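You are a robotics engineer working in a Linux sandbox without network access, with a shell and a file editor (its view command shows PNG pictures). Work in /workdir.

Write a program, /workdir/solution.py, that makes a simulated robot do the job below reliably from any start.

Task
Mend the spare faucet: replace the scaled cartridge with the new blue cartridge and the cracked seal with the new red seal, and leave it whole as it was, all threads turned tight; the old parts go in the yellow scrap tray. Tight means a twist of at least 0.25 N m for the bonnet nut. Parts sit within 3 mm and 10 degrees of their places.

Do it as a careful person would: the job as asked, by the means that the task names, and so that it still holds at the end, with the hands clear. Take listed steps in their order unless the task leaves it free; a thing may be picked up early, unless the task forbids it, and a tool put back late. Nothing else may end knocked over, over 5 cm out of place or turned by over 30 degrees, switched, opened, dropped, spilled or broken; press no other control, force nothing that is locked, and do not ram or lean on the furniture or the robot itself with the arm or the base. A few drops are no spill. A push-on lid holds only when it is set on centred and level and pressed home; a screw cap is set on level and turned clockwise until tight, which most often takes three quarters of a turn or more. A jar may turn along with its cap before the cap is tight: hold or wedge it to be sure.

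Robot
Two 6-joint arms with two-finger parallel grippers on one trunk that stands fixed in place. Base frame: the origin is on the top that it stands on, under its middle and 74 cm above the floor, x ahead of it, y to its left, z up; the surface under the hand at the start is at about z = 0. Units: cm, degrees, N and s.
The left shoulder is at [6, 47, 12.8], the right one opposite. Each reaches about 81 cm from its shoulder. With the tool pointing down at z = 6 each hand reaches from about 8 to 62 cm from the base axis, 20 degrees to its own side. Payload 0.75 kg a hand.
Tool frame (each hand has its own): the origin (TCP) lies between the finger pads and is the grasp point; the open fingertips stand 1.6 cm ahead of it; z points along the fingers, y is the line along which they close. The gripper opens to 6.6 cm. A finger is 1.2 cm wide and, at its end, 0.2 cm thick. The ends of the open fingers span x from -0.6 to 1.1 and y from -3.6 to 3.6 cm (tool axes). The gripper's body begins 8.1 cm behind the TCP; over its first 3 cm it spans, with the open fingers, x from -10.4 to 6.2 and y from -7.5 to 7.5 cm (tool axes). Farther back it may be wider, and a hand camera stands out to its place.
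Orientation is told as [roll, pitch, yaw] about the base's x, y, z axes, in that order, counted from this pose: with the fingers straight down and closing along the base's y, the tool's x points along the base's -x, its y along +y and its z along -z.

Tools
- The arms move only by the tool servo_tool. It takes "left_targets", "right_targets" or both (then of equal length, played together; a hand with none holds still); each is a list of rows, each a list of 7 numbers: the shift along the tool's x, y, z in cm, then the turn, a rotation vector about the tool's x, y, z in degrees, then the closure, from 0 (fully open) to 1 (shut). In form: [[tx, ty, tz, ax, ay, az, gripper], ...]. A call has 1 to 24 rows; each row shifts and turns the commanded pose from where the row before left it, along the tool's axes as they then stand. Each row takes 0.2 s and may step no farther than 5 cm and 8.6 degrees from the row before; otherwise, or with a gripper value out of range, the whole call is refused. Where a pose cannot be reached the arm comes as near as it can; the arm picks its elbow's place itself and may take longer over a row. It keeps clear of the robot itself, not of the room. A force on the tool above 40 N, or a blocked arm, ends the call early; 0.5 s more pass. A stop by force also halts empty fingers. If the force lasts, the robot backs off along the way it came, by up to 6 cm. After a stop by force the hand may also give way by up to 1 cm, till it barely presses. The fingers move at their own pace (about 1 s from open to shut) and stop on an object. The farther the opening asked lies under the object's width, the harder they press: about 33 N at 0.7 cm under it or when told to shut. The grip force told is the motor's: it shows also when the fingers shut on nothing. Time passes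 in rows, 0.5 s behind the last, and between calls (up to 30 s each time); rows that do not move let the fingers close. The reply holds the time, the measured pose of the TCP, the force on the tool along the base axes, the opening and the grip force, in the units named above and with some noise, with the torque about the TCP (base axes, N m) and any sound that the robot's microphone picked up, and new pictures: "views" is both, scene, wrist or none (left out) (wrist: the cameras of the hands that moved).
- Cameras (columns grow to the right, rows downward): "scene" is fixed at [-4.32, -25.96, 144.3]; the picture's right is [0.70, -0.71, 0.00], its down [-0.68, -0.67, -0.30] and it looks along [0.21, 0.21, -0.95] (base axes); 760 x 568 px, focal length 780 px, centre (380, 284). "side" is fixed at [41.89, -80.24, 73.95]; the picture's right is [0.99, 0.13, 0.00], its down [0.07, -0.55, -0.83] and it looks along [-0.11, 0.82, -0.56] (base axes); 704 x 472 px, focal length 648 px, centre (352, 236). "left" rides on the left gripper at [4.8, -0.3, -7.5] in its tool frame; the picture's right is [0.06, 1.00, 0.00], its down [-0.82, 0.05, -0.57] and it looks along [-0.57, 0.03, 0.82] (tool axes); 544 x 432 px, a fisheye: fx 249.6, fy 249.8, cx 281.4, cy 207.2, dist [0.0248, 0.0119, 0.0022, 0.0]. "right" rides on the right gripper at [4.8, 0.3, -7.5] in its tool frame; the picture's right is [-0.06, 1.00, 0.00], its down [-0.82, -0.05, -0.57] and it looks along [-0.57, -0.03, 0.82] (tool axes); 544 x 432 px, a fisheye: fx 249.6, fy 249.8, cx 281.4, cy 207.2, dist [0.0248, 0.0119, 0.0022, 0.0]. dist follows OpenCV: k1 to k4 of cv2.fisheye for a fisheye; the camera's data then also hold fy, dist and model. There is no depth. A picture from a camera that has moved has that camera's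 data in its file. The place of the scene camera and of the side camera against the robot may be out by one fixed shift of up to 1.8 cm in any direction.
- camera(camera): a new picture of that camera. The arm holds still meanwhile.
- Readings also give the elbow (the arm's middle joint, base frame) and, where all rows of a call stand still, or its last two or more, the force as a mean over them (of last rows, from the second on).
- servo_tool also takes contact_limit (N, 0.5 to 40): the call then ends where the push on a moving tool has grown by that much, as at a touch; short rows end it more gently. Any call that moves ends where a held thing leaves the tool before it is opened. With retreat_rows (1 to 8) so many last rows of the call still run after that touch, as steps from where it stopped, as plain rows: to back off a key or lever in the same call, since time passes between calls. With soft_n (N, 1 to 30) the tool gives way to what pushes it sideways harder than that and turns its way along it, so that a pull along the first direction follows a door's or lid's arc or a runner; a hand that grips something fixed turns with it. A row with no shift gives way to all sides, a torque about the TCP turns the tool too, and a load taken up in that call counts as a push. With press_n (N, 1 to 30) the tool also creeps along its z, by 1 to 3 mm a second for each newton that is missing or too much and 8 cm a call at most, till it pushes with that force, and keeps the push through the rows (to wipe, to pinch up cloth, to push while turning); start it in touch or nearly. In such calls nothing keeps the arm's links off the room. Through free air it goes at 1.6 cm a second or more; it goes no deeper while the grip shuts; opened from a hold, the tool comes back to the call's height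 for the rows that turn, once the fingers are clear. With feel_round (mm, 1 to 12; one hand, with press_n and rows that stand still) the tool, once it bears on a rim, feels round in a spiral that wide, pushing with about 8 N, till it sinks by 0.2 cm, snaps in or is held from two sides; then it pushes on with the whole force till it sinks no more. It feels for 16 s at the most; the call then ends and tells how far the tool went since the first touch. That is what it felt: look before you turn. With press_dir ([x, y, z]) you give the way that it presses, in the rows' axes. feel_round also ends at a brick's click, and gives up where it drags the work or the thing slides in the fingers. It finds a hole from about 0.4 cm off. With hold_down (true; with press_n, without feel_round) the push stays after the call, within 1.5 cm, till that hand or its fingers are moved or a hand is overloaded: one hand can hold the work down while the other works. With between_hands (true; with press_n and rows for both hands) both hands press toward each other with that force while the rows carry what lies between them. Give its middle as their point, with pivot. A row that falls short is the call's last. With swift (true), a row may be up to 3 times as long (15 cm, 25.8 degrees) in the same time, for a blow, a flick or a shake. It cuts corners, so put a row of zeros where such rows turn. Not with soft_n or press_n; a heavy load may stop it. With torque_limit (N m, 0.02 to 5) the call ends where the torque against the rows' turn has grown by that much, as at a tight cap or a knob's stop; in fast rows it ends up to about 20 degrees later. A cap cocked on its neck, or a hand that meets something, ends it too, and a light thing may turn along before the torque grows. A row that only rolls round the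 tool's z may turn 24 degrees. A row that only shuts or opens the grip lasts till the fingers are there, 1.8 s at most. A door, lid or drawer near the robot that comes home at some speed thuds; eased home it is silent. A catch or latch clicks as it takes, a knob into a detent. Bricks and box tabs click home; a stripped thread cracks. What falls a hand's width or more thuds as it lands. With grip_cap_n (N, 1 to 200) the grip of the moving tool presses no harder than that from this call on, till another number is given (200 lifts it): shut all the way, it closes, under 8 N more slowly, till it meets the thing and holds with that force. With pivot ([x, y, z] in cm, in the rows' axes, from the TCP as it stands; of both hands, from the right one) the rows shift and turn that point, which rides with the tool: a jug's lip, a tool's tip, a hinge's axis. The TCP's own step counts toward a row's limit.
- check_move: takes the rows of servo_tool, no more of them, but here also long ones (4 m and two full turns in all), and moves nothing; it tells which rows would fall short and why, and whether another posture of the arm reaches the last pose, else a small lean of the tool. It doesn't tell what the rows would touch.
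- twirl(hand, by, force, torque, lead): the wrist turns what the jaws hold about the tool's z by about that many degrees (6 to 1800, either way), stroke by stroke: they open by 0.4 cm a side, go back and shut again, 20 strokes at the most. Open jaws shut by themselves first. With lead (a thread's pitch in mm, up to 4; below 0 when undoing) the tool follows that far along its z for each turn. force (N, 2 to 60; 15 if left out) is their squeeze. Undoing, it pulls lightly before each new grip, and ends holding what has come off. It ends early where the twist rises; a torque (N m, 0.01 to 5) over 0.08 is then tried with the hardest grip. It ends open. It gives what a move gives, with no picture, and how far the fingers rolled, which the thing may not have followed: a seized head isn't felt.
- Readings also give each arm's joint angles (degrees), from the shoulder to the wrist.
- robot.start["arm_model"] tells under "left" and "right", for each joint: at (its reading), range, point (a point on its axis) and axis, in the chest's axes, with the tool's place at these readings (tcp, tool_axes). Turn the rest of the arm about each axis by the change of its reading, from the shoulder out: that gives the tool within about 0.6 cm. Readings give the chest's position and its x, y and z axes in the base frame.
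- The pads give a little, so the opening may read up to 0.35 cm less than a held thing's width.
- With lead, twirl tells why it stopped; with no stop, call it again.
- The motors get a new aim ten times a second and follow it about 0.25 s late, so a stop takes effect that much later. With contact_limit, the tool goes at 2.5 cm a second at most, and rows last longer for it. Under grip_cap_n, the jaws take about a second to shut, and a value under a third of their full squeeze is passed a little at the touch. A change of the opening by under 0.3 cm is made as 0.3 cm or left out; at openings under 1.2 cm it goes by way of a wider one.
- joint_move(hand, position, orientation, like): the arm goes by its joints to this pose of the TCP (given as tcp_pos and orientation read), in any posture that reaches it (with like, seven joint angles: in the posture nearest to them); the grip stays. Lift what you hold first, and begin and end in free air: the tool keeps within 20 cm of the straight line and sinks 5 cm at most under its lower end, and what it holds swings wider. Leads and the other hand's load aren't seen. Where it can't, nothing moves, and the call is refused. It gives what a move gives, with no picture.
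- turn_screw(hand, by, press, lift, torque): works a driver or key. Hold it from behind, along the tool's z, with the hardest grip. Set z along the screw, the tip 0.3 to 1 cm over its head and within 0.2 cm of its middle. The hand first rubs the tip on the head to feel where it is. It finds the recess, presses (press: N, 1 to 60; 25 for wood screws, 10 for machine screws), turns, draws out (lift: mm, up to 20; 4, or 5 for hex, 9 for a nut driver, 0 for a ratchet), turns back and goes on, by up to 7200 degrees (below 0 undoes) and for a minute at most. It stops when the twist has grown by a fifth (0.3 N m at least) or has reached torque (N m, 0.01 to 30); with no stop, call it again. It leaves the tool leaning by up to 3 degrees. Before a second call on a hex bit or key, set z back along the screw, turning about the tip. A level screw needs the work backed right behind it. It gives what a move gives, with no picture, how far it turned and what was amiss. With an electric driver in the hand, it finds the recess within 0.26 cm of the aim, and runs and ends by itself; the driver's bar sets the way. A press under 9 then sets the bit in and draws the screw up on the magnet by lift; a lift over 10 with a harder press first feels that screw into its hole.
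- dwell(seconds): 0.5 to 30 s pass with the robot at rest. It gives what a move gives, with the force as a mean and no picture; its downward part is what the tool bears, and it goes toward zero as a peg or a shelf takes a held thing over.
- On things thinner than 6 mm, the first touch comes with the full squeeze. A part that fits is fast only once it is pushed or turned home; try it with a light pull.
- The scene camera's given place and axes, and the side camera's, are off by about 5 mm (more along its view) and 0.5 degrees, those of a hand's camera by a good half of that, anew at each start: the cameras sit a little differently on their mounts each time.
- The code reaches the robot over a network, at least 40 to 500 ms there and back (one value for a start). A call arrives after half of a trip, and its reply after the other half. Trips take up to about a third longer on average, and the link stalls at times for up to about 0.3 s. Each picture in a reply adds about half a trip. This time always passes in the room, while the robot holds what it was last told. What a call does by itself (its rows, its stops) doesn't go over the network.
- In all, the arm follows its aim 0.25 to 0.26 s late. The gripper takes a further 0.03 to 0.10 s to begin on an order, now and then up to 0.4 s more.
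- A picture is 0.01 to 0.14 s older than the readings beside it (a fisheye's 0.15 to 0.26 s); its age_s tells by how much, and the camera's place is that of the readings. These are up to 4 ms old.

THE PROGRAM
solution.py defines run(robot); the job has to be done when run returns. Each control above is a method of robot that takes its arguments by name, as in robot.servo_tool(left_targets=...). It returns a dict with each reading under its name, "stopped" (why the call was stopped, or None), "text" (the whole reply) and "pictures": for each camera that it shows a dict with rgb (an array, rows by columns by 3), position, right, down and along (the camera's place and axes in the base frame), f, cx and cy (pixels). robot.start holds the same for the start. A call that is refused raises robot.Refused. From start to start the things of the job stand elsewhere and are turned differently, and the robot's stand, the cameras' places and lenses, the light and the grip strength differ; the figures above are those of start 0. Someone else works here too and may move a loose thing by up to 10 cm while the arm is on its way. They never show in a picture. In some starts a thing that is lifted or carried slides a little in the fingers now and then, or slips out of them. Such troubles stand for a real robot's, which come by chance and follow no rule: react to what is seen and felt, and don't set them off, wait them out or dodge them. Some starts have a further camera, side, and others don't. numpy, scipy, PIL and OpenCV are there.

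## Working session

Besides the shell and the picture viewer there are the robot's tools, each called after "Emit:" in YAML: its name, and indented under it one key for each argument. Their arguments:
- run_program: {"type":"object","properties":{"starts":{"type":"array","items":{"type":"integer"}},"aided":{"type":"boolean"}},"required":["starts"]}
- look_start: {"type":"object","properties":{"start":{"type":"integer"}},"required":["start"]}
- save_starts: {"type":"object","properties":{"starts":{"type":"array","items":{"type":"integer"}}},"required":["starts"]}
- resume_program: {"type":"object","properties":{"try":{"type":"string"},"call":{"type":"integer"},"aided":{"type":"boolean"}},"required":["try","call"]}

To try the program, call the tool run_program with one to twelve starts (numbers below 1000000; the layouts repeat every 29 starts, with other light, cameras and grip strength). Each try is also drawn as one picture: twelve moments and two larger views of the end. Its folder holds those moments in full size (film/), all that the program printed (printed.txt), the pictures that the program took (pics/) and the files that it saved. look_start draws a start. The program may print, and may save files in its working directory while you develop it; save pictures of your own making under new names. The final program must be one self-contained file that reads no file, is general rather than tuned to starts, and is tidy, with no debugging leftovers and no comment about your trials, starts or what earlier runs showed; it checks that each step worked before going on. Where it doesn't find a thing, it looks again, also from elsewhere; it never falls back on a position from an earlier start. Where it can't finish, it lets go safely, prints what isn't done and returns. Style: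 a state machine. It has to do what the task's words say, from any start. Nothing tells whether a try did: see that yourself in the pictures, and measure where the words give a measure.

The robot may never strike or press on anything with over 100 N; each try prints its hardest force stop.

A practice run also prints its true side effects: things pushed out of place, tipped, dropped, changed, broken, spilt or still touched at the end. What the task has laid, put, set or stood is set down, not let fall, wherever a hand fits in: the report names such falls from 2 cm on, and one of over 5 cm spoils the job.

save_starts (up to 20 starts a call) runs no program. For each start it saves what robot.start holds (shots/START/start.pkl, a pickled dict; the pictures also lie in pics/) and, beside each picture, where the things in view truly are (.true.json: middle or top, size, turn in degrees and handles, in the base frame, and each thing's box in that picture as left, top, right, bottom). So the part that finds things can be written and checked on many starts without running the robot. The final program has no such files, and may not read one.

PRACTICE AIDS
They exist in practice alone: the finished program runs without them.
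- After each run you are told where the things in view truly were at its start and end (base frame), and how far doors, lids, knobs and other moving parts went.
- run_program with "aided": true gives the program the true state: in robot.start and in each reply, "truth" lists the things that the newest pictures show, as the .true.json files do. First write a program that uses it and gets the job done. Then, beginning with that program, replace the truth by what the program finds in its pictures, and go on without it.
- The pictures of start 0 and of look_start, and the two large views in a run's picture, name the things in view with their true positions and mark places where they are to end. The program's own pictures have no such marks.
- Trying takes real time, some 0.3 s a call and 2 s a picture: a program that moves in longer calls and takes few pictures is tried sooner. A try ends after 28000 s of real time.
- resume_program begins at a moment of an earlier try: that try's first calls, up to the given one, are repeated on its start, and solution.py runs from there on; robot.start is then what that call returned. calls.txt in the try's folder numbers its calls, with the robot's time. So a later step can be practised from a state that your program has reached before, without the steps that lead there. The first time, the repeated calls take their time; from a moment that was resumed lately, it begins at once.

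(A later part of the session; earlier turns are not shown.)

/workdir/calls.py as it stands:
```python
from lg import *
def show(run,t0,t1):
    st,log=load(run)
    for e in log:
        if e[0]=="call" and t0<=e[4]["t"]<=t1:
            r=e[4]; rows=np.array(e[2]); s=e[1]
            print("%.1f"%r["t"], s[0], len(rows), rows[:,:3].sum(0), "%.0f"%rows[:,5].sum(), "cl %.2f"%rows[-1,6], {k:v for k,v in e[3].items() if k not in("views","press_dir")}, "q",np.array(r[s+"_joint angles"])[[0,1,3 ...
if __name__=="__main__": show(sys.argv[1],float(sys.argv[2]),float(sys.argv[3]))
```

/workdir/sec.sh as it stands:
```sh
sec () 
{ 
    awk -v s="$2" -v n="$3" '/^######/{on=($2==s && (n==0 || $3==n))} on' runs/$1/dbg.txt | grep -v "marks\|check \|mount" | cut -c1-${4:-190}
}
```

```bash
cd /workdir; . ./sec.sh; grep -n "^######\|TROUBLE" runs/011_start4/dbg.txt | head -40; sec 011_start4 lever_off 0 200| grep -v "settle\|chose" | head -70
```

```text
1:###### survey 1 t 0 #0
15:###### lever_off 1 t 6.0 #3
34:TROUBLE lever_off the lever slipped from the hand
35:###### lever_off 2 t 22.2 #13
100:TROUBLE lever_off the lever is not to be found
101:###### lever_off 3 t 105.8 #44
159:TROUBLE lever_off the lever is not to be found
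160:###### lever_off 4 t 200.6 #72
230:TROUBLE lever_off the lever is not to be found
231:###### lever_off 5 t 302.0 #106
297:TROUBLE lever_off the lever is not to be found
298:###### lever_off 6 t 386.2 #138
348:###### dome_off 1 t 466.8 #162
374:###### undo_nut 1 t 492.9 #180
415:###### nut_off 1 t 573.8 #217
440:###### scrap_seal 1 t 601.4 #236
487:###### scrap_cartridge 1 t 656.3 #281
516:###### fit_cartridge 1 t 684.3 #300
633:###### fit_seal 1 t 803.3 #381
650:TROUBLE fit_seal the new seal has turned in the fingers
651:###### fit_seal 2 t 818.4 #392
652:TROUBLE fit_seal the new seal has turned in the fingers
653:###### fit_seal 3 t 818.4 #392
677:TROUBLE fit_seal the new seal was missed
678:###### fit_seal 4 t 847.7 #413
693:TROUBLE fit_seal the new seal was missed
694:###### fit_seal 5 t 862.0 #424
708:TROUBLE fit_seal the new seal was missed
709:###### fit_seal 6 t 875.8 #434
724:TROUBLE fit_seal the new seal was missed
725:###### fit_seal 7 t 890.3 #445
739:TROUBLE fit_seal the new seal was missed
###### lever_off 1 t 6.0 #3
  faucet 0.43 [ 0.02 -0.02] -0.1 shift [ 0.09  0.01 -0.02] T [0. 0.] 0
  faucet 0.45 [ 0.01 -0.  ] -0.2 shift [0.04 0.01 0.04] T [0. 0.] 0
== seized lever t 15.9 #10 l [ 0.07  0.03 16.69] h0 l19 w 2.7 F [2.6, -3.7, 1.3] 0.03
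   TEXT #11 ['heard: pop']
  held lever 0.54 [ 0.07  0.16 16.46] tilt 0.8 slid [-0.08  0.   -0.06] T [ 0.05  0.1  16.4 ] 0/1
== pulled off t 17.8 #11 l [ 0.05  0.13 18.47] h0 l19 w 2.7 F [0.0, -0.6, -6.3] -0.02
   TEXT #13 ['stopped in row 14 (left hand): the held thing left the tool; the commanded pose is now the measured one']
TROUBLE lever_off the lever slipped from the hand
###### lever_off 2 t 22.2 #13
== find lever t 23.8 #14 l [-4.03 10.87 19.3 ] h-76 l29 w 4.08 F [-0.8, 0.4, -1.0] 0.05
  SEARCH lever 3 11 0.32 [ 0.45 10.7   1.22] -189 0.27 [ 0.4  10.61  1.28] -163 T [6.78 9.35 0.7 ] -12/178
  SEARCH lever 12 11 0.39 [6.22 6.   1.12] 1 0.36 [ 8.45 -0.22  1.11] -268 T [6.78 9.35 0.7 ] -12/178
  SEARCH lever 3 11 0.26 [7.98 4.33 1.14] -269 0.26 [8.04 0.9  1.19] -270 T [6.78 9.35 0.7 ] -12/178
  SEARCH lever 12 11 0.43 [-9.05  0.55  3.92] 89 0.38 [ 0.56 10.76  1.16] -191 T [6.78 9.35 0.7 ] -12/178
  SEARCH lever 3 11 0.24 [-9.25  1.58  4.01] -270 0.23 [-9.25  1.55  4.01] -270 T [6.78 9.35 0.7 ] -12/178
  SEARCH lever 12 11 0.32 [ 0.71 10.93  1.19] -192 0.32 [ 0.72 10.91  1.18] -192 T [6.78 9.35 0.7 ] -12/178
  SEARCH lever 3 11 0.26 [ 0.13 11.14  1.15] -194 0.25 [ 0.1  11.16  1.17] -194 T [6.78 9.35 0.7 ] -12/178
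  SEARCH lever 12 11 0.14 [-18.68  24.48   0.3 ] -37 0.13 [-19.15  24.37   0.28] -102 T [6.78 9.35 0.7 ] -12/178
  SEARCH lever 12 11 0.33 [ 0.94 28.75  1.17] -180 0.32 [ 0.52 28.7   1.15] -179 T [6.78 9.35 0.7 ] -12/178
  SEARCH lever 3 11 0.34 [-0.98 28.41  1.15] -182 0.30 [ 4.06 26.16  1.59] -183 T [6.78 9.35 0.7 ] -12/178
  SEARCH lever 12 11 0.31 [-7.56 -0.27  3.93] -213 0.30 [-11.15  -4.73   1.19] -93 T [6.78 9.35 0.7 ] -12/178
  SEARCH lever 3 11 0.38 [-9.17 -4.24  3.93] -90 0.24 [-9.87 -3.76  3.89] -184 T [6.78 9.35 0.7 ] -12/178
  SEARCH lever 12 11 0.37 [-2.8  -1.51  3.91] -11 0.28 [-1.62 -5.58  3.94] -37 T [6.78 9.35 0.7 ] -12/178
  SEARCH lever 3 11 0.39 [-5.2  -2.35  3.98] 57 0.36 [-6.69 -2.53  4.02] -202 T [6.78 9.35 0.7 ] -12/178
  SEARCH lever 12 11 0.26 [-8.03 -8.74  1.13] -182 0.13 [-5.8  -9.54  1.16] -12 T [6.78 9.35 0.7 ] -12/178
TROUBLE lever_off the lever is not to be found
###### lever_off 3 t 105.8 #44
== find lever t 105.8 #44 l [-4.21 -7.76 21.29] h-63 l24 w 6.58 F [-5.4, 11.2, -4.4] -0.03
  SEARCH lever 3 11 0.31 [ 0.37 10.8   1.24] -190 0.27 [ 0.32 10.68  1.3 ] -160 T [6.78 9.35 0.7 ] -12/178
  SEARCH lever 12 11 0.43 [8.39 0.16 1.14] -268 0.43 [6.22 6.04 1.12] 1 T [6.78 9.35 0.7 ] -12/178
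  SEARCH lever 3 11 0.22 [ 8.01 -1.52  1.14] -94 0.20 [4.68 1.62 3.94] -261 T [6.78 9.35 0.7 ] -12/178
  SEARCH lever 12 11 0.44 [ 0.52 10.86  1.18] -192 0.43 [ 0.55 10.85  1.17] -192 T [6.78 9.35 0.7 ] -12/178
  SEARCH lever 3 11 0.29 [ 0.06 11.17  1.12] -194 0.28 [ 0.03 11.2   1.16] -194 T [6.78 9.35 0.7 ] -12/178
  SEARCH lever 12 11 0.31 [ 0.7  10.97  1.2 ] -193 0.31 [ 0.02 11.08  1.11] -193 T [6.78 9.35 0.7 ] -12/178
  SEARCH lever 3 11 0.23 [ 0.04 11.33  1.12] -195 0.22 [ 0.05 11.21  1.11] -195 T [6.78 9.35 0.7 ] -12/178
  SEARCH lever 12 11 0.28 [-6.41  8.38  1.23] -190 0.26 [-6.48  8.42  1.27] -190 T [6.78 9.35 0.7 ] -12/178
  SEARCH lever 12 11 0.36 [ 0.3  28.71  1.12] -179 0.34 [ 0.29 28.71  1.12] -179 T [6.78 9.35 0.7 ] -12/178
  SEARCH lever 3 11 0.26 [-2.12 28.32  1.14] -180 0.25 [ 0.32 28.31  1.18] -180 T [6.78 9.35 0.7 ] -12/178
  SEARCH lever 12 11 0.28 [-7.67 -0.33  3.91] -213 0.26 [-8.93  6.34  3.96] -178 T [6.78 9.35 0.7 ] -12/178
  SEARCH lever 12 11 0.47 [0.11 8.36 1.15] -179 0.44 [-2.69 -1.51  3.89] -11 T [6.78 9.35 0.7 ] -12/178
  SEARCH lever 3 11 0.30 [ 0.29 10.71  1.14] -190 0.30 [ 0.3  10.71  1.14] -189 T [6.78 9.35 0.7 ] -12/178
  SEARCH lever 12 11 0.26 [-7.78 -8.72  1.13] -181 0.26 [-7.8  -8.7   1.16] -182 T [6.78 9.35 0.7 ] -12/178
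TROUBLE lever_off the lever is not to be found
###### lever_off 4 t 200.6 #72
== find lever t 200.6 #72 l [-4.15 -7.67 21.49] h-64 l24 w 6.58 F [-4.7, 10.5, -4.0] 0.01
  SEARCH lever 3 11 0.32 [ 0.38 10.77  1.19] -187 0.31 [ 0.24 10.87  1.36] -188 T [6.78 9.35 0.7 ] -12/178
  SEARCH lever 12 11 0.40 [6.2  6.14 1.12] 1 0.29 [ 0.17 10.96  1.14] -191 T [6.78 9.35 0.7 ] -12/178
  SEARCH lever 3 11 0.22 [8.03 5.62 1.15] -270 0.22 [3.33 6.4  1.23] 9 T [6.78 9.35 0.7 ] -12/178
  SEARCH lever 12 11 0.42 [ 0.5  10.81  1.18] -192 0.42 [ 0.52 10.79  1.17] -191 T [6.78 9.35 0.7 ] -12/178
  SEARCH lever 3 11 0.26 [ 0.05 11.23  1.16] -195 0.26 [ 0.03 11.25  1.17] -195 T [6.78 9.35 0.7 ] -12/178
  SEARCH lever 12 11 0.32 [-0.05 11.07  1.12] -193 0.31 [-0.03 11.09  1.13] -193 T [6.78 9.35 0.7 ] -12/178
  SEARCH lever 3 11 0.28 [-0.14 11.21  1.2 ] -194 0.28 [-0.13 11.19  1.19] -194 T [6.78 9.35 0.7 ] -12/178
  SEARCH lever 12 11 0.33 [-10.66   8.33   1.23] -188 0.31 [-10.62   8.28   1.21] -188 T [6.78 9.35 0.7 ] -12/178
  SEARCH lever 3 11 0.29 [-10.93   5.22   1.24] 90 0.29 [-10.64   6.95   1.05] 88 T [6.78 9.35 0.7 ] -12/178
  SEARCH lever 12 11 0.34 [ 0.68 28.62  1.15] -178 0.33 [ 0.82 28.67  1.15] -179 T [6.78 9.35 0.7 ] -12/178
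  SEARCH lever 3 11 0.39 [ 0.95 28.48  1.16] -182 0.39 [ 0.98 28.49  1.16] -182 T [6.78 9.35 0.7 ] -12/178
  SEARCH lever 12 11 0.36 [-7.57 -0.34  3.93] -199 0.30 [-11.18  -4.72   1.17] -93 T [6.78 9.35 0.7 ] -12/178
  SEARCH lever 3 11 0.40 [-9.17 -4.31  3.91] -90 0.37 [-9.21 -4.31  3.9 ] -90 T [6.78 9.35 0.7 ] -12/178
  SEARCH lever 12 11 0.48 [-1.3   6.51  3.98] -179 0.36 [-1.54 -2.44  3.93] 7 T [6.78 9.35 0.7 ] -12/178
  SEARCH lever 3 11 0.26 [-1.67  7.18  3.94] 4 0.19 [3.83 7.12 3.97] 2 T [6.78 9.35 0.7 ] -12/178
  SEARCH lever 12 11 0.30 [-0.91 -8.66  1.15] 3 0.29 [-0.89 -8.64  1.16] 3 T [6.78 9.35 0.7 ] -12/178
  SEARCH lever 3 11 0.28 [-4.62 -5.52  4.  ] -185 0.27 [-4.43 -5.52  3.93] -131 T [6.78 9.35 0.7 ] -12/178
TROUBLE lever_off the lever is not to be found
###### lever_off 5 t 302.0 #106
== find lever t 302.0 #106 l [-1.09 -7.05 12.61] h-91 l10 w 6.58 F [10.3, -18.2, 2.0] 0.02
  SEARCH lever 3 11 0.34 [ 0.3  10.83  1.21] -188 0.33 [ 1.41 13.37  1.22] -183 T [6.78 9.35 0.7 ] -12/178
  SEARCH lever 12 11 0.39 [6.18 6.11 1.12] 1 0.38 [ 8.37 -0.3   1.11] -268 T [6.78 9.35 0.7 ] -12/178
  SEARCH lever 3 11 0.31 [7.89 1.18 1.07] -268 0.22 [8.04 5.57 1.08] -270 T [6.78 9.35 0.7 ] -12/178
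  SEARCH lever 12 11 0.44 [-9.14  0.68  3.92] -270 0.40 [ 0.52 10.81  1.16] -191 T [6.78 9.35 0.7 ] -12/178
```

```bash
cd /workdir; for r in runs/008_start* runs/010_start* runs/011_start*; do [ -f $r/dbg.txt ] && echo "${r#runs/}: $(grep -c '^######' $r/dbg.txt) | $(grep 'TROUBLE' $r/dbg.txt | cut -d' ' -f2- | uniq -c | sed 's/  */ /g' | tr '\n' ';' | cut -c1-330)"; done
```

```text
008_start0: 15 |  1 fit_cartridge the right hand was held up on its way; 6 fit_cartridge the right hand cannot get at the new cartridge;
008_start15: 21 |  7 lever_on the left hand cannot get at the lever;
008_start17: 17 |  1 fit_seal the new seal is not where it was; 1 lever_on the left hand was held up;
008_start2: 12 |  1 scrap_seal the cracked seal slipped from the hand; 1 scrap_seal the cracked seal is not seen in the tray; 5 scrap_seal the left hand was held up;
008_start20: 17 |  2 lever_on the left hand was held up;
008_start23: 16 |  1 fit_seal the right hand was held up on its way;
008_start26: 19 |  1 scrap_seal the cracked seal slipped from the hand; 1 scrap_seal the cracked seal is not seen in the tray; 2 scrap_cartridge the tray is not where it was;
008_start3: 17 |  1 scrap_seal the tray is not where it was; 1 fit_seal the right hand was held up on its way;
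008_start4: 14 |  7 ready_cartridge the right hand cannot get at the new cartridge;
008_start6: 15 | 
008_start8: 16 |  7 ready_cartridge the right hand cannot get at the new cartridge;
008_start9: 13 |  1 nut_off the bonnet nut slipped from the hand; 1 scrap_seal the cracked seal slipped from the hand; 6 scrap_seal the left hand cannot get at the cracked seal;
010_start0: 15 |  7 fit_seal the faucet is not seen where it was;
010_start11: 14 | 
010_start13: 16 |  1 lever_off the lever slipped from the hand; 1 dome_on the dome is not where it was;
010_start15: 15 |  1 scrap_seal the cracked seal slipped from the hand;
010_start16: 17 |  1 dome_off the dome slipped from the hand; 1 scrap_seal the cracked seal slipped from the hand; 1 fit_seal the new seal does not go onto the faucet; 6 fit_seal the faucet is not seen where it was;
010_start18: 12 |  1 scrap_seal the cracked seal slipped from the hand; 6 scrap_seal the cracked seal is not to be found;
010_start2: 17 |  1 scrap_seal the cracked seal slipped from the hand; 1 tighten_nut the hand does not roll freely round the nut; 1 tighten_nut the faucet is not seen where it was;
010_start21: 15 |  1 nut_off the bonnet nut slipped from the hand;
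010_start28: 15 |  1 scrap_seal the cracked seal slipped from the hand;
010_start4: 17 |  1 scrap_seal the cracked seal slipped from the hand; 1 tighten_nut the left hand was held up; 1 tighten_nut the faucet is not seen where it was;
010_start8: 19 |  1 scrap_seal the cracked seal does not come off alone; 1 dome_on the dome does not go onto the faucet; 6 dome_on the left hand was held up;
010_start9: 17 |  1 scrap_seal the cracked seal slipped from the hand; 2 tighten_nut the faucet is not seen where it was;
011_start0: 17 |  2 fit_cartridge the new cartridge does not go onto the faucet; 2 fit_seal the new seal has turned in the fingers; 2 fit_seal the right hand was held up on its way; 3 fit_seal the new seal was missed;
011_start16: 19 |  1 lever_on the lever is not seen on the faucet; 1 lever_on the lever is not to be found; 2 lever_on the left hand cannot get at the lever; 1 lever_on the lever is not to be found; 2 lever_on the left hand cannot get at the lever;
011_start18: 16 |  1 lever_on the lever is not seen on the faucet; 2 lever_on the lever is not to be found;
011_start2: 17 |  1 fit_cartridge the new cartridge does not go onto the faucet; 1 fit_cartridge the new cartridge is not seen on the faucet; 1 fit_cartridge the new cartridge does not go onto the faucet;
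011_start30: 18 |  3 fit_cartridge the new cartridge does not go onto the faucet; 2 fit_seal the new seal has turned in the fingers; 5 fit_seal the new seal was missed;
011_start35: 15 |  1 fit_seal the new seal is not seen round the cartridge; 1 fit_seal the new seal is not to be found; 2 fit_seal the right hand gets no view of [ 4. 13.]; 1 fit_seal the right hand gets no view of [ 1. 11.]; 1 fit_seal the right hand gets no view of [ 3. 13.]; 1 fit_seal the right hand gets no view of [ 4. 12.];
011_start4: 20 |  1 lever_off the lever slipped from the hand; 4 lever_off the lever is not to be found; 2 fit_seal the new seal has turned in the fingers; 5 fit_seal the new seal was missed;
011_start49: 16 |  1 scrap_seal the cracked seal slipped from the hand; 2 fit_seal the new seal has turned in the fingers; 5 fit_seal the new seal was missed;
011_start52: 16 |  1 scrap_seal the cracked seal does not come off alone; 1 lever_on the lever is not seen on the faucet;
011_start55: 15 |  1 nut_on the bonnet nut does not go onto the faucet;
011_start8: 14 | 
011_start9: 15 |  1 fit_cartridge the new cartridge slipped from the hand;
```

```bash
cd /workdir; sed -n 60,143p src/b_solids.py; cat fake.py
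```

```text
    for k in range(3):
        count = max(round(2 * half[k] / spacing), 1)
        for t in (2 * np.arange(count) + 1) / count - 1:
            rows += [[*middle + half * (t * axes[k] + a + b), *axes[k], *a, *b, 1]
                     for a in (axes[k - 1], -axes[k - 1]) for b in (axes[k - 2], -axes[k - 2])]
    return Solid(np.array(rows), [lambda X: (np.abs(X - middle) < half - 0.04).all(-1)])


def doubt_of(shift, turn, arm=np.zeros(3)):
    """The square root of a pose's covariance: it may be off by these cm and degrees, and it turns
    about a point from which `arm` leads to its origin."""
    root = np.diag(np.r_[shift, np.radians(turn)])
    root[:3, 3:] = np.cross(root[3:, 3:], arm).T
    return root


def seen_edges(view, solid, pose, cover):
    """The solid's edge points that show in the view, counted from its origin, and their tangents."""
    rows = solid.outline(pose.local(view.pose.p))
    points = pose.place(rows[:, :3])
    clear = (sample(view.clear, view.project(points)) > 0.5) & ~cover.hides(points, view.pose.p)
    return points[clear] - pose.p, rows[clear, 3:6] @ pose.R.T


DRAWS = np.vstack([np.zeros(6), np.random.RandomState(0).randn(3000, 6)])


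def scan_solid(view, solid, pose, doubt, cover=Solid(), count=2000):
    """Tries poses within the doubt; returns the one whose edges best run along the picture's, and how well."""
    points, tangents = seen_edges(view, solid, pose, cover)
    if len(points) < 20:
        return pose, 0.0
    pick = np.linspace(0, len(points) - 1, min(len(points), 140)).astype(int)
    uv, slope = view.slope(pose.p + points[pick])
    along = unit(np.einsum("nij,nj->ni", slope, tangents[pick]))
    across = np.c_[along[:, 1] ** 2 - along[:, 0] ** 2, -2 * along[:, 0] * along[:, 1]]
    slope = np.concatenate([slope, np.cross(points[pick, None], slope)], -1).reshape(-1, 6) @ doubt
    draws = 1.2 * DRAWS[:count]
    for narrow in (0.3, 0.1, 0.0):
        moved = uv + (draws @ slope.T).reshape(len(draws), -1, 2)
        score = np.einsum("knc,nc->k", sample(view.grain, moved), across) / (len(pick) + 10)
        best = np.argsort(0.004 * (draws ** 2).sum(1) - score)[:count // 100]
        draws = (draws[best, None] + narrow * DRAWS[:30]).reshape(-1, 6)
    return pose.changed(doubt @ draws[0]), float(score[best[0]])


def fit_solid(view, solid, pose, doubt, cover=Solid(), start=None):
    """The pose near the given one at which the solid's edges fit best, and the share of them that is seen there."""
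    given, prior = pose, np.linalg.inv(doubt @ doubt.T)
    pose = start or scan_solid(view, solid, pose, doubt, cover)[0]
    for reach in (3.5, 2.5, 1.8, 1.5):
        points, tangents = seen_edges(view, solid, pose, cover)
        if len(points) < 20:
            return given, 0.0
        uv, normal, gain = view.edge_frame(points + pose.p, tangents, np.cross(tangents, view.pose.p - pose.p))
        steps = np.arange(-reach - 1.5, reach + 1.6, 0.5)
        colour = profiles(view.crisp, uv, normal, steps)
        rise = np.linalg.norm(colour[:, 2:] - colour[:, :-2], axis=-1)
        left, here, right = rise[:, :-2], rise[:, 1:-1], rise[:, 2:]
        peaks = (here >= left) * (here > right) * here / (here + 3 * view.noise)
        best = np.arange(len(uv)), (peaks * np.exp(-0.5 * (steps[2:-2] / reach) ** 2)).argmax(1)
        found = steps[2:-2][best[1]] + 0.25 * np.clip((right - left)[best] / ((2 * here - left - right)[best] + 1e-6), -1, 1)
        trust = np.clip(2.5 * peaks[best] - 0.6, 0, 1)
        J, change, step = np.c_[gain, np.cross(points, gain)], pose.change_from(given), np.zeros(6)
        for _ in range(4):
            miss = found - J @ step
            weight = 0.3 * trust / (1 + (miss / (0.6 * reach)) ** 2) ** 2
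            step = np.linalg.solve(J.T @ (J * weight[:, None]) + prior, J.T @ (weight * found) - prior @ change)
        pose = pose.changed(step)
    return pose, float((trust * (np.abs(miss) < 0.8)).sum() / (len(miss) + 10))


# Each shape stands on its origin. The cartridge's lug points along x, the spout and the lever's handle against it.
NUT = turned((2.27, 0, 1), (2.27, 2.7, 1), (1.14, 2.7, 1), (1.14, 0, 0), bore=1.93)
DOME = turned((2.64, 0, 1), (2.64, 3.42, 0), (1.81, 4.21, 0), (1.24, 4.21, 1), (1.24, 0, 0), bore=2.4)
SEAL = turned((1.51, 0, 1), (1.51, 0.4, 1), (1.03, 0.4, 1), (1.03, 0, 0))
LEVER = turned((1.48, 0, 1), (1.48, 2.1, 0), (1.21, 2.4, 1), (0, 2.4, 0)) + block(-7.8, -0.9, -0.9, 0.9, 1.54, 2.17)
CARTRIDGE = (turned((1.51, 0, 1), (1.51, 3.79, 1), (0, 3.79, 0)) + turned((0.96, 3.79, 1), (0.96, 4.93, 1), (0, 4.93, 0))
             + block(-0.45, 0.45, -0.45, 0.45, 4.93, 7.5, spacing=0.11))
LUG = block(1.4, 1.81, -0.28, 0.28, 2.05, 3.04, spacing=0.1)
BODY = (turned((3.39, 3.7, 1), (3.39, 4.0, 1), (0, 4.0, 0)) + turned((2.64, 4.0, 1), (2.64, 9.89, 1), (0, 9.89, 0))
        + turned((1.86, 9.89, 1), (1.86, 11.27, 1), (1.56, 11.27, 1), (1.56, 0, 0))
        + turned((1.15, 2.0, 0), (1.15, 9.02, 1), (0, 9.02, 0)).moved(Pose(vec(0, 0, 6.56), rot_y(-79.2))))
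TRAY = block(-4.9, 4.9, -6.37, 6.37, 0, 2.5)
"""Kinematic stand-in with perfect sight, for dry runs: catches crashes, unreachable poses, lack of room, bad rows."""
import numpy as np, os, sys, json, importlib.util, io, time, traceback
from scipy.spatial.transform import Rotation as Rot
import data
class Refused(Exception): pass
class Fake:
    Refused=Refused
    def __init__(s,i,L,seed=None):
        s.L=L; s.start=data.start(i); T=data.truth(i); s.F=data.F(i); s.notes=[]
        s.kin={h:L.Kinematics(s.start,h) for h in ('left','right')}; s.q={h:s.kin[h].home.copy() for h in s.kin}
        s.c={h:s.kin[h].forward(s.q[h])[0] for h in s.kin}; s.w={h:6.6 for h in s.kin}; s.t=0; s.n=0; s.pics=0
        s.b=b=L.Bench(); b.tray.where,b.tray.pose='loose',L.upright(8,20.5,.87); b.seal.where,b.seal.pose='loose',L.upright(-4,-24,1.7)
        c=[t for n,t in T.items() if 'blue cart' in n][0]; p=np.array(c['centre'])-s.F; s.rng=np.random.RandomState(seed or 0); s.seed=seed
        b.cartridge.where='loose'
        yaw=c['yaw']+90 if seed is None else s.rng.uniform(0,360)
        b.cartridge.pose=L.upright(p[0],p[1],c['foot_top_z'][0],yaw) if c['tilt']<5 else L.Pose(p+[3.75,0,0],L.rot_z(180)@L.rot_y(90)@L.rot_z(70))
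        s.held={h:None for h in s.kin}; s.turns=0.; s.heard=''; s.takes=0; s.drop=((seed//10)%100,seed%10) if (seed or 0)>=1000 else None
    def tool(s,h): return s.kin[h].forward(s.q[h])[0].plus(-s.F)
    def world(s,part):
        if part.where=='hand': return s.tool([h for h in s.held if s.held[h] is part][0])@part.pose
        return s.b.pose_of(part)
    def twin(s,part): return [p for p in s.b.parts if p.name==part.name][0]
    def rep(s,views=None,stopped=None):
        r=dict(s.start); r['t']=round(s.t,1); r['text']=s.heard; s.heard=''; r['stopped']=stopped; s.n+=1
        for h in s.kin:
            p,R=s.kin[h].forward(s.q[h])[0]; r[h+'_tcp_pos']=list(p); r[h+'_orientation']=list(Rot.from_matrix(R@np.diag([-1,1,-1])).as_euler('xyz',degrees=True))
            r[h+'_joint angles']=list(np.degrees(np.insert(s.q[h],2,0))); r[h+'_width']=s.w[h]
        s.pics+=bool(views); return r
    def say(s,*a):
        a=' '.join(str(x) for x in a)
        if not s.notes or s.notes[-1][:22]!=a[:22]: s.notes.append(a); s.L.dbg('!!!',a)
    def lands(s,part):
        if part.where=='loose' and min(abs(part.pose.tilt-t) for t in (0,11,90,180))>4: s.say('TILTED',part.name,part.pose.tilt)
        if part.where=='loose': part.pose=part.pose.plus((s.floor(part,part.pose)-part.pose.place(part.solid.edges[:,:3])[:,2].min())*s.L.UP)
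    def floor(s,part,pose):
        if np.hypot(*pose.p[:2])<1.5: return 10.9 if part is s.b.nut else part.seat
        return s.b.ground(pose.place(part.middle),part)
    def servo_tool(s,left_targets=None,right_targets=None,views=None,**k):
        L,b=s.L,s.b; h,rows=('left',left_targets) if left_targets else ('right',right_targets); stopped=None
        assert 1<=len(rows)<=24; json.dumps([rows,k])
        if k.get('press_n',0)>20: s.heard='heard: snap'
        for r in rows:
            assert np.linalg.norm(r[:3])<=5 and np.linalg.norm(r[3:6])<=(24 if r[3]==r[4]==0 else 8.6) and 0<=r[6]<=1,r
            s.c[h]=goal=s.c[h]@L.Pose(np.array(r[:3]),L.rot(np.radians(r[3:6]))); part=s.held[h]; s.t+=.2
            if part and r[6]<.99:
                pose=s.world(part); s.held[h]=None; on=np.hypot(*pose.p[:2])<1; low=pose.place(part.points)[:,2].min()-s.floor(part,pose)
                if low>.4: s.say('dropped',part.name,low)
                if on and part.symmetry and abs(L.wrap(pose.yaw))>8: s.say('WRONG YAW',part.name,pose.yaw)
                part.where,part.pose=('faucet',L.upright(z=pose.p[2])) if on else ('loose',pose); s.lands(part); part=None
            if part is b.nut and np.hypot(*s.world(part).p[:2])<1 and s.world(part).p[2]<11 and abs(r[5])>.5 and r[3]==0:
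                s.turns=min(s.turns-r[5]/360,4.4)
                if s.turns<0 and 'torque_limit' in k: s.turns=0; stopped='torque'; s.c[h]=s.kin[h].forward(s.q[h])[0]; break
                part.pose=(s.tool(h).inverse()@s.world(part).at_height(10.3+s.turns*.6/4.4))
            elif part:
                pose=goal.plus(-s.F)@part.pose; low=pose.place(part.points)[:,2].min()-s.floor(part,pose)
                if part is b.nut and s.turns<4.39: goal=goal.at_height(s.tool(h).p[2])
                elif low<0: goal=goal.plus(-low*L.UP)
            s.q[h],m=s.kin[h].inverse(goal,s.q[h]); lim=s.kin[h].limits
            if m>0.5 or s.q[h][0]>np.radians(76) or (s.q[h]<lim[:,0]).any() or (s.q[h]>lim[:,1]).any(): s.say('short',h,round(m,2),(goal.p-s.F).round(1),np.degrees(s.q[h]).round())
            if abs(np.degrees(s.q[h][4]))<7: s.say('singular',h,(goal.p-s.F).round(1),np.degrees(s.q[h]).round())
            t=s.tool(h)
            if not part:
                s.w[h]=6.6*(1-r[6])
                if r[6]>.99 or 'grip_cap_n' in k and k['grip_cap_n']<20:
                    best=[]
                    for p in b.parts[:-1]:
                        if p.where in('faucet','loose'):
                            x,y,z=t.local(b.pose_of(p).place(p.solid.edges[:,:3])).T; m=(z<1.62)&(z>-1.1)&(x>-.16-.2*(1.62-z))&(x<.876+.075*(1.62-z))&(abs(y)<3.3)
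                            if m.sum()>2: best.append((round(np.ptp(y[m]),2),-b.parts.index(p),p))
                    if best and r[6]<.99: s.w[h]=max(s.w[h],max(best)[0]-.06)
                    elif best: w,_,p=max(best); p.pose,p.where=t.inverse()@b.pose_of(p),'hand'; s.held[h]=p; s.w[h]=w-.06; s.takes+=1
            elif s.drop and s.takes==s.drop[0] and s.world(part).p[2]>5 and np.hypot(*s.world(part).p[:2])>9:
                st=part.stances(); st=st[s.drop[1]%len(st)]; c=s.world(part).p; things=b.obstacles()
                for _ in range(300):
                    q=c+s.rng.uniform(-9,9,3); pose=L.upright(q[0],q[1],b.ground(q),s.rng.uniform(0,360))@st
                    if np.linalg.norm(pose.place(part.points)[:,None,:2]-things[:,:2],axis=-1).min()>1 and not L.inside(L.SLAB,q,-2): break
                part.where,part.pose=('loose',pose); s.held[h]=None; s.w[h]=0; s.drop=None; s.say('SLIP',part.name,pose.p.round(),round(pose.tilt)); s.c[h]=s.kin[h].forward(s.q[h])[0]; stopped='left the tool'; break
            for p in b.at('loose')+b.at('faucet')+[None]:
                pts=b.pose_of(p).place(p.points) if p else np.vstack([L.BODY.edges[::29,:3],L.SLAB_RIM[0]])
                near=np.abs(t.local(pts)[:,1])<s.w[h]/2+.25; near&=t.local(pts)[:,2]>-5
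                if (~near).any() and L.clearance(t,s.w[h],pts[~near])<.01 and not (p and p.where=='faucet' and np.hypot(*t.p[:2])<1.5): s.say('hand hits',p.name if p else 'body',t.p.round(1))
                if part and np.hypot(*s.world(part).p[:2])>.6 and np.linalg.norm(s.world(part).place(part.points)[:,None]-pts,axis=-1).min()<.3 and not (p is b.tray and b.in_tray(s.world(part).p,1.5)): s.say('load hits',p.name if p else 'body',t.p.round(1))
            if (t.place(L.HAND_BODY)@[1,0,-.35]).max()>19.5: s.say('leaflet',t.p.round(1),(t.place(L.HAND_BODY)@[1,0,-.35]).max())
            if t.place(np.vstack([L.HAND_CORNERS,L.FINGERTIPS*[1,.5,1]]))[:,2].min()<-.1: s.say('floor',t.p.round(1))
        s.t+=0.6+.2*bool(views); return s.rep(views,stopped)
    def camera(s,camera): s.t+=0.3; return s.rep(True)
    def check_move(s,**k):
        s.t+=.2; rows=list(k.values())[0]; assert len(rows)<=24; return dict(text='fine')
def load(i,seed):
    sp=importlib.util.spec_from_file_location('sol',os.environ.get('SOL','/workdir/solution.py')); L=importlib.util.module_from_spec(sp); sp.loader.exec_module(L)
    L.Arm.FRICTION=np.zeros(6)+1e-4; L.dump=lambda r:None; f=Fake(i,L,seed); L.START=1; B=L.Bench
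    class V:
        def __init__(s,p=None): s.pose=L.upright(); s.marks=np.ones(3)*50
        def posed(s,p): return s
    L.View=V; L.find_board=lambda v:(L.upright(*f.F),.9); L.Arm.look=lambda s,p=None:V(); L.logged=lambda *a:None
    B.sight_faucet=lambda s,v,c=None:True
    def loose(s,v,part,slack=.5):
        t=f.twin(part); w=f.world(t)
        if np.linalg.norm(w.p-part.pose.p)>1.5: return False
        part.pose=part.pose.plus(w.p-part.pose.p); return True
    B.sight_loose=loose
    def held(s,v,arm): arm.held.pose=L.Pose(f.twin(arm.held).pose.p,arm.held.pose.R)
    B.sight_held=lambda s,v,arm:held(s,v,arm) or True; B.sight_seal=lambda s,v,part:np.hypot(*f.world(f.twin(part)).p[:2])<1
    B.sight_lug=lambda s,v,pose:.5*round(np.cos(np.radians(pose.yaw-f.world(f.b.cartridge).yaw)))
    B.gauge=lambda s,v,part,*a,**k:(f.world(f.twin(part)).p[2],.6*(np.hypot(*f.world(f.twin(part)).p[:2])<1))
    B.tinted_spots=lambda s,v,part:[f.world(f.twin(part)).place(L.UP*2)]
    def search(s,v,part,c,r):
        w=f.world(f.twin(part)); ok=L.level_length(w.place(part.middle)-c)<r+.5
        return (w@L.upright(yaw=-90*(w.yaw%360//90)) if part.symmetry==90 and w.tilt<5 else w),.6*ok
    B.search=search
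    def tray(s,v): s.tray.where,s.tray.pose='loose',f.b.tray.pose; return True
    B.search_tray=tray
    return L,f
def one(a):
    i,seed=(int(a),None) if ':' not in a else [int(x) for x in a.split(':')]
    L,f=load(i,seed); out=io.StringIO(); L.DBG[:]=[out]; t0=time.process_time(); so=sys.stdout; sys.stdout=pr=io.StringIO()
    L.run(f); sys.stdout=so; open('/tmp/fake_%s.txt'%a,'w').write(out.getvalue())
    park=[l.split('[')[1].split(']')[0].split()[:2]+[l.split('] ')[1].split()[0]] for l in out.getvalue().splitlines() if l.startswith('== down')]
    return '@@ %s t %.0f calls %d pics %d cpu %.0f | %s | %s | %s'%(a,f.t,f.n,f.pics,time.process_time()-t0,' '.join('%.0f,%.0f%s'%(float(x),float(y),h) for x,y,h in park),pr.getvalue().strip().replace('\n',' / ')[-330:].replace('The faucet is mended.','OK'),f.notes[:5] or '')
if __name__=='__main__':
    os.environ['OMP_NUM_THREADS']='1'
    from multiprocessing import Pool
    for r in Pool(min(os.cpu_count(),8)).imap(one,sys.argv[1:]): print(r,flush=True)
```

```bash
cd /workdir; . ./sec.sh; echo 18; sec 011_start18 lever_on 1 150| grep -v "settle\|chose\|faucet 0" | tail -14; echo 2; sec 011_start2 fit_cartridge 2 150| grep -v "settle\|chose\|faucet 0" | tail -12; echo 0;  sec 011_start0 fit_seal 0 190| grep -v "settle\|chose\|faucet 0" | head -36
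```

```text
18
  held lever 0.60 [-0.4   0.03 16.67] tilt 0.6 slid [-0.02  0.01  0.02] T [-0.55 -0.2  16.5 ] 0/1
  centre 16.4 [-0.46 -0.09  0.28]
  held lever 0.58 [-0.41  0.04 16.74] tilt 0.8 slid [-0.02  0.    0.02] T [-0.55 -0.15 16.6 ] -1/1
== nodded lever t 734.0 #553 l [-0.55 -0.25 17.99] h-2 l17 w 2.68 F [-2.1, 1.8, 8.2] 0.08
  sink [ 0.67  0.33 -0.92]
== sunk lever t 736.7 #555 l [-0.61 -0.21 18.02] h-3 l17 w 2.68 F [-6.7, 14.5, -6.2] 0.0
  held lever 0.58 [-0.88 -0.31 16.08] tilt 0.8 slid [-0.   -0.   -0.01] T [-1.05 -0.45 15.9 ] -1/1
== pressed {'force': 8} t 739.9 #558 l [-0.79 -0.37 17.96] h-3 l17 w 2.68 F [4.5, -9.8, 11.6] 0.04
  held lever 0.55 [-0.86 -0.38 16.01] tilt 1.6 slid [-0.01  0.    0.01] T [-0.95 -0.55 15.8 ] -1/2
   TEXT #560 ['the left tool went since the first touch: [-1.61, -0.65, -2.16]', 'stopped in row 7 (left hand): it sank and bears again, or is held fr
== pressed {'force': 12, 'feel_round': 4} t 756.2 #560 l [-2.41 -1.04 15.83] h-4 l18 w 2.66 F [4.0, -8.7, 4.5] 0.05
  held lever 0.47 [-2.4 -1.1 13.9] tilt 5.6 slid [-0.05 -0.02 -0.06] T [-2.55 -1.21 12.9 ] -2/7
  gauge lever 0.12 [ 0.   -0.   15.22] tilt 0.1 T [-7.28 -4.72  3.7 ] 156/178
TROUBLE lever_on the lever is not seen on the faucet
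2
  held new cartridge 0.72 [ 1.69 -1.66 11.58] tilt 1.4 slid [-0.    0.   -0.01] T [ 1.65 -1.69 11.6 ] -2/2
== nodded new cartridge t 357.6 #278 r [ 2.38 -1.96 17.27] h86 l17 w 0.78 F [-5.3, -6.9, -2.3] 0.02
  sink [-2.33  1.76 -0.67]
== sunk new cartridge t 361.2 #280 r [ 2.41 -1.85 17.04] h87 l19 w 0.78 F [-2.7, -0.8, -1.7] -0.02
  held new cartridge 0.68 [ 2.74 -2.32  9.93] tilt 2.6 slid [ 0.13 -0.02 -0.06] T [ 2.55 -2.29  9.9 ] -2/4
== pressed {'force': 8} t 364.2 #283 r [ 2.86 -1.98 17.  ] h86 l20 w 0.78 F [4.4, 6.8, 12.4] 0.06
  held new cartridge 0.71 [ 3.09 -2.26  9.89] tilt 2.3 slid [ 0.01  0.08 -0.01] T [ 2.95 -2.19  9.9 ] -3/3
   TEXT #285 ['the right tool went since the first touch: [0.81, -1.33, -6.05]', 'stopped in row 7 (right hand): it sank and bears again, or is held f
== pressed {'force': 12, 'feel_round': 4} t 376.3 #285 r [ 3.7  -3.35 10.97] h85 l21 w 0.81 F [-4.6, -2.8, -0.9] 0.05
  held new cartridge 0.63 [ 3.78 -3.28  3.96] tilt 1.9 slid [ 0.1   0.1  -0.08] T [ 3.75 -3.49  3.9 ] -4/2
  gauge new cartridge 0.20 [-0.02 -0.06  8.03] tilt 2.1 T [ 4.05 -3.49  3.9 ] -4/0
TROUBLE fit_cartridge the new cartridge is not seen on the faucet
0
###### fit_seal 1 t 554.8 #351
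== find new seal t 554.8 #351 r [-1.19 -2.06 18.45] h63 l35 w 4.38 F [6.4, 10.8, -1.0] -0.03
  SEARCH new seal 3 0 0.77 [ -4.   -24.12   1.73] -3 0.74 [ -4.   -24.11   1.73] -1 T [ -4.  -24.    1.7] -180/0
  loose new seal 0.80 [ -3.96 -24.08   1.78] -3/0 moved [0.04 0.04 0.04] T [ -4.  -24.    1.7] -180/0
  loose new seal 0.83 [ -3.92 -24.09   1.74] -3/0 moved [ 0.04 -0.02 -0.03] T [ -4.  -24.    1.7] -180/0
== seized new seal t 571.2 #362 r [ -4.19 -24.18   3.33] h41 l36 w 2.94 F [1.6, -1.4, 0.2] 0.07
  held new seal 0.64 [ -4.34 -23.71   4.63] tilt 0.6 slid [ 0.04 -0.02  0.06] T [ -4.4 -23.7   4.6] -174/1
  held new seal 0.51 [-2.12 -3.46 16.79] tilt 1.3 slid [-0.   -0.02  0.03] T [-2.1 -3.4 16.8] -152/1
  held new seal 0.68 [-0.3   0.   16.65] tilt 0.7 slid [-0.01  0.    0.01] T [-0.3  0.  16.7] -152/1
  centre 17.15 [-0.33  0.11 -0.51]
  held new seal 0.67 [-0.56  0.22 16.47] tilt 0.6 slid [-0.    0.    0.01] T [-0.6  0.2 16.5] -152/1
  centre 17.15 [-0.6   0.31 -0.67]
  held new seal 0.64 [-0.65  0.62 16.15] tilt 0.9 slid [-0. -0.  0.] T [-0.7  0.6 16.2] -152/1
  centre 17.15 [-0.68  0.72 -1.  ]
  held new seal 0.69 [-0.67  0.4  17.01] tilt 0.8 slid [-0.  0. -0.] T [-0.7  0.4 17. ] -152/1
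  held new seal 0.29 [-0.21  0.5  16.19] tilt 16.8 slid [-1.03 -0.   -0.91] T [-0.2  0.3 14.6] -150/27
TROUBLE fit_seal the new seal has turned in the fingers
###### fit_seal 2 t 602.2 #386
TROUBLE fit_seal the new seal has turned in the fingers
###### fit_seal 3 t 602.2 #386
  held new seal 0.26 [  2.77 -26.59   7.3 ] tilt 0.6 slid [0.01 0.   0.  ] T [  2.5 -26.6   5.5] -159/29
  sink [-0.03 -0.02 -0.11]
   TEXT #393 ["stopped in row 2 (right hand): the force on the tool changed by as much as was asked; the commanded pose now lies on the row's line, as far along as the tool got"]
  sink [-0.18 -0.14 -0.64]
== down new seal t 614.5 #393 r [  2.78 -27.24   2.78] h58 l54 w 2.69 F [1.2, 0.3, 0.4] 0.04
  loose new seal 0.76 [  3.53 -26.71   1.07] 14/0 moved [ 0.35 -0.05  0.2 ] T [  3.2 -26.7   0.9] -158/0
  loose new seal 0.89 [  3.28 -26.75   1.02] 14/0 moved [-0.24 -0.04 -0.05] T [  3.2 -26.7   0.9] -158/0
  loose new seal 0.83 [  3.31 -26.81   0.98] 14/0 moved [ 0.03 -0.07 -0.04] T [  3.2 -26.7   0.9] -158/0
   TEXT #399 ['stopped in row 3 (right hand): the force on the tool passed its limit at 40 N (the readings are from after the stop); the commanded pose is now the measured one']
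TROUBLE fit_seal the right hand was held up on its way
###### fit_seal 4 t 625.5 #399
== find new seal t 625.5 #399 r [  2.62 -27.03   2.88] h28 l35 w 4.38 F [3.6, 2.9, -1.4] -0.06
  SEARCH new seal 3 0 0.74 [  3.19 -26.82   0.89] -3 0.74 [  3.19 -26.82   0.89] 3 T [  3.2 -26.7   0.9] -158/0
  loose new seal 0.90 [  3.27 -26.66   0.96] -3/0 moved [0.08 0.16 0.07] T [  3.2 -26.7   0.9] -158/0
  loose new seal 0.79 [  3.25 -26.68   0.95] -3/0 moved [-0.02 -0.02 -0.  ] T [  3.2 -26.7   0.9] -158/0
   TEXT #405 ['stopped in row 3 (right hand): the force on the tool passed its limit at 40 N (the readings are from after the stop); the commanded pose is now the measured one']
```

```bash
cd /workdir; python3 cmd_.py 011_start0 576 603 | cut -c1-200; python3 calls.py 011_start0 576 603 | cut -c1-170 | head -30
```

```text
576.9 r 12 dc  5.56    24   -59    36    34   -49 | dq  5.30    23   -60    38    34   -51 | c-q  0.17  0.24 -0.73  0.31  0.36  0.23 ? [-2.33 -3.65 18.4 ] 
578.4 r  1 dc -0.40  0.17 -0.96 -0.22 -0.52  0.63 | dq -0.20  0.25 -1.26  0.19 -0.01  0.18 | c-q -0.03  0.16 -0.43 -0.10 -0.15  0.68 ? [-1.94 -3.38 19.13] 
579.5 r  1 dc  0.35  0.25 -0.40  0.19  0.72 -0.65 | dq  0.05  0.04 -0.05  0.17  0.01 -0.15 | c-q  0.27  0.37 -0.78 -0.08  0.56  0.18 ? [-2.02 -3.32 19.12] 
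581.4 r  5 dc -0.35  9.10   -14 -0.45  4.90  0.69 | dq  0.03  8.71   -13 -0.33  5.26  0.16 | c-q -0.10  0.75 -1.25 -0.20  0.20  0.71 ? [-0.46 -0.3  18.31] 
582.7 r  1 dc -0.02 -0.22 -1.06  0.01  1.11 -0.01 | dq  0.01  0.26 -1.20 -0.33  1.01  0.56 | c-q -0.13  0.26 -1.11  0.13  0.30  0.14 ? [-0.35 -0.23 18.7 ] 
583.7 r  1 dc -0.15 -1.16  1.70  0.43 -1.43 -0.59 | dq  0.00 -0.01  1.11  0.45 -1.27 -0.64 | c-q -0.28 -0.89 -0.51  0.11  0.14  0.19 ? [-0.45 -0.13 18.17] 
584.8 r  1 dc -0.00 -0.70  0.17 -0.43  0.23  0.59 | dq -0.03 -0.24  0.18 -0.37  0.05  0.36 | c-q -0.25 -1.35 -0.53  0.06  0.32  0.42 ? [-0.36 -0.26 18.29] 
585.8 r  1 dc  0.58  1.87 -0.52  0.03  0.07 -0.38 | dq  0.19  0.03 -0.08  0.11  0.05  0.09 | c-q  0.14  0.49 -0.96 -0.02  0.35 -0.06 ? [-0.57 -0.15 18.31] 
586.8 r  1 dc  0.19  0.03 -0.09  0.11  0.05  0.09 | dq  0.15  0.11 -0.01  0.04 -0.00 -0.06 | c-q  0.18  0.40 -1.04  0.04  0.40  0.10 ? [-0.72 -0.06 18.19] 
588.5 r  1 dc -0.64  0.13 -1.66  0.35  1.48 -0.06 | dq -0.33  0.20 -1.55  0.26  1.37 -0.44 | c-q -0.12  0.33 -1.15  0.14  0.51  0.48 ? [-0.44 -0.13 18.79] 
589.8 r  1 dc -0.15 -1.26  1.92 -0.43 -1.66  0.43 | dq -0.32 -0.02  1.65 -0.28 -1.65  0.47 | c-q  0.05 -0.90 -0.88 -0.02  0.50  0.44 ? [-0.04 -0.32 17.95] 
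590.9 r  1 dc  0.27 -0.70 -0.70  0.44  0.40 -0.40 | dq  0.25  0.04 -0.84  0.28  0.59  0.06 | c-q  0.07 -1.64 -0.74  0.14  0.31 -0.02 ? [-0.33 -0.09 18.4 ] 
591.9 r  1 dc  0.25  2.17 -0.32 -0.05  0.10  0.06 | dq  0.28  0.47 -0.34  0.09  0.18 -0.14 | c-q  0.05  0.05 -0.72 -0.01  0.23  0.18 ? [-0.59  0.14 18.08] 
593.0 r  1 dc  0.28  0.48 -0.35  0.09  0.18 -0.14 | dq  0.22  0.42 -0.31  0.11  0.09 -0.04 | c-q  0.11  0.11 -0.77 -0.03  0.32  0.09 ? [-0.79  0.35 17.82] 
594.7 r  1 dc -0.67 -1.95  1.37 -0.44 -0.60  0.31 | dq -0.48 -0.06  0.30 -0.17 -0.24  0.02 | c-q -0.07 -1.78  0.31 -0.29 -0.04  0.37 ? [-0.28  0.07 17.74] 
595.7 r  1 dc -0.16 -0.69  0.34 -0.15 -0.20 -0.33 | dq -0.02 -1.08  0.64 -0.27 -0.15 -0.12 | c-q -0.21 -1.39  0.01 -0.18 -0.09  0.16 ? [-0.29 -0.19 18.51] 
596.9 r  1 dc -0.00  1.92 -2.18  0.60  1.73  0.33 | dq -0.04 -0.01 -0.80  0.10  0.88  0.52 | c-q -0.17  0.55 -1.38  0.32  0.75 -0.03 ? [-0.29 -0.22 18.93] 
598.0 r  1 dc  0.49 -0.02  0.32 -0.23 -0.36  0.07 | dq  0.20  0.26 -0.33  0.12  0.27 -0.05 | c-q  0.13  0.26 -0.73 -0.04  0.13  0.09 ? [-0.5  -0.08 18.82] 
599.1 r  1 dc  0.20  0.27 -0.35  0.12  0.28 -0.05 | dq  0.37  0.19 -0.14 -0.12  0.04  0.21 | c-q -0.05  0.34 -0.93  0.20  0.37 -0.17 ? [-0.82  0.13 18.71] 
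602.2 r  5 dc -0.51 -1.30  6.70 -0.12 -6.55 -0.56 | dq -0.45 -0.80  6.01  0.34 -6.36 -1.29 | c-q -0.11 -0.17 -0.25 -0.26  0.18  0.55 ? [-0.47 -0.08 16.51] 
576.9 r 12 [-20.19  12.3    0.89] -19 cl 1.00 {} q [62.9 24.7 70.8  3.1 49.  -1.2] [-2.33 -3.65 18.4 ] w 2.94 [-5.2, -11.7, -4.1] -0.03 
578.4 r 1 [-0.76 -0.45 -0.25] 1 cl 1.00 {} q [62.7 24.9 69.5  3.3 49.  -1. ] [-1.94 -3.38 19.13] w 2.94 [-4.8, -8.4, -1.6] 0.04 
579.5 r 1 [0.12 0.42 0.08] -1 cl 1.00 {} q [62.7 24.9 69.5  3.5 49.  -1.2] [-2.02 -3.32 19.12] w 2.94 [-5.4, -11.1, -3.3] -0.01 
581.4 r 5 [-2.47 -0.51  2.8 ] 0 cl 1.00 {} q [62.7 33.8 56.   3.2 54.4 -1.1] [-0.46 -0.3  18.31] w 2.94 [-7.9, -15.0, -4.2] 0.02 
582.7 r 1 [-0.42  0.03 -0.67] -0 cl 1.00 {} q [62.7 33.9 55.   2.9 55.3 -0.5] [-0.35 -0.23 18.7 ] w 2.94 [-4.7, -11.0, -5.3] 0.03 
583.7 r 1 [-0.06 -0.04 -0.39] -0 cl 1.00 {} q [62.7 33.9 56.1  3.4 54.  -1.2] [-0.45 -0.13 18.17] w 2.94 [8.5, 17.2, 3.1] 0.0 
584.8 r 1 [-0.21 -0.09 -0.6 ] 0 cl 1.00 {} q [62.7 33.7 56.2  2.9 54.1 -0.7] [-0.36 -0.26 18.29] w 2.94 [6.0, 10.9, -1.0] -0.02 
585.8 r 1 [0.8  0.56 1.57] -1 cl 1.00 {} q [62.9 33.7 56.3  3.  54.  -0.7] [-0.57 -0.15 18.31] w 2.94 [-4.4, -9.9, -2.1] 0.0 
586.8 r 1 [-0.02  0.24 -0.  ] -0 cl 1.00 {} q [63.1 33.8 56.2  3.  54.1 -0.7] [-0.72 -0.06 18.19] w 2.94 [-8.1, -14.7, -4.0] 0.0 
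588.5 r 1 [-0.51 -0.55 -0.62] 1 cl 1.00 {} q [62.8 34.1 54.5  3.3 55.6 -1.1] [-0.44 -0.13 18.79] w 2.94 [-7.8, -14.8, -3.7] -0.03 
589.8 r 1 [-0.06 -0.29 -0.39] 0 cl 1.00 {} q [62.4 34.1 56.1  3.1 54.  -0.8] [-0.04 -0.32 17.95] w 2.94 [9.4, 17.4, 2.7] 0.05 
590.9 r 1 [-0.7   0.49 -0.96] -0 cl 1.00 {} q [62.7 34.  55.4  3.3 54.4 -0.6] [-0.33 -0.09 18.4 ] w 2.94 [0.2, 2.0, -5.4] -0.03 
591.9 r 1 [1.12 0.14 1.93] -0 cl 1.00 {} q [62.9 34.6 55.   3.4 54.7 -0.8] [-0.59  0.14 18.08] w 2.94 [-7.1, -14.6, -3.5] -0.02 
593.0 r 1 [0.12 0.32 0.32] -0 cl 1.00 {} q [63.2 35.  54.7  3.5 54.7 -0.8] [-0.79  0.35 17.82] w 2.94 [-7.6, -15.9, -3.6] -0.04 
594.7 r 1 [-0.44 -0.79 -1.31] 1 cl 1.00 {} q [62.7 34.9 55.1  3.4 54.5 -0.8] [-0.28  0.07 17.74] w 2.94 [9.2, 17.7, 1.1] 0.0 
595.7 r 1 [-0.25 -0.19 -0.52] -0 cl 1.00 {} q [62.6 33.8 55.7  3.2 54.3 -1. ] [-0.29 -0.19 18.51] w 2.94 [8.4, 18.0, 3.3] -0.01 
596.9 r 1 [0.29 0.15 0.9 ] 1 cl 1.00 {} q [62.6 33.9 54.7  3.2 55.4 -0.4] [-0.29 -0.22 18.93] w 2.94 [-6.2, -11.7, -2.1] -0.03 
598.0 r 1 [0.09 0.47 0.14] -0 cl 1.00 {} q [62.8 34.1 54.5  3.3 55.5 -0.4] [-0.5  -0.08 18.82] w 2.94 [-7.0, -12.3, -3.3] -0.03 
599.1 r 1 [0.04 0.25 0.11] -0 cl 1.00 {} q [63.2 34.2 54.4  3.3 55.5 -0.3] [-0.82  0.13 18.71] w 2.94 [-1.4, -3.6, 0.6] 0.02 
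602.2 r 5 [ 1.39 -0.78  1.53] 0 cl 1.00 {} q [62.8 33.5 60.4  3.5 49.2 -1.5] [-0.47 -0.08 16.51] w 2.69 [1.8, 4.0, 1.7] 0.0 
```

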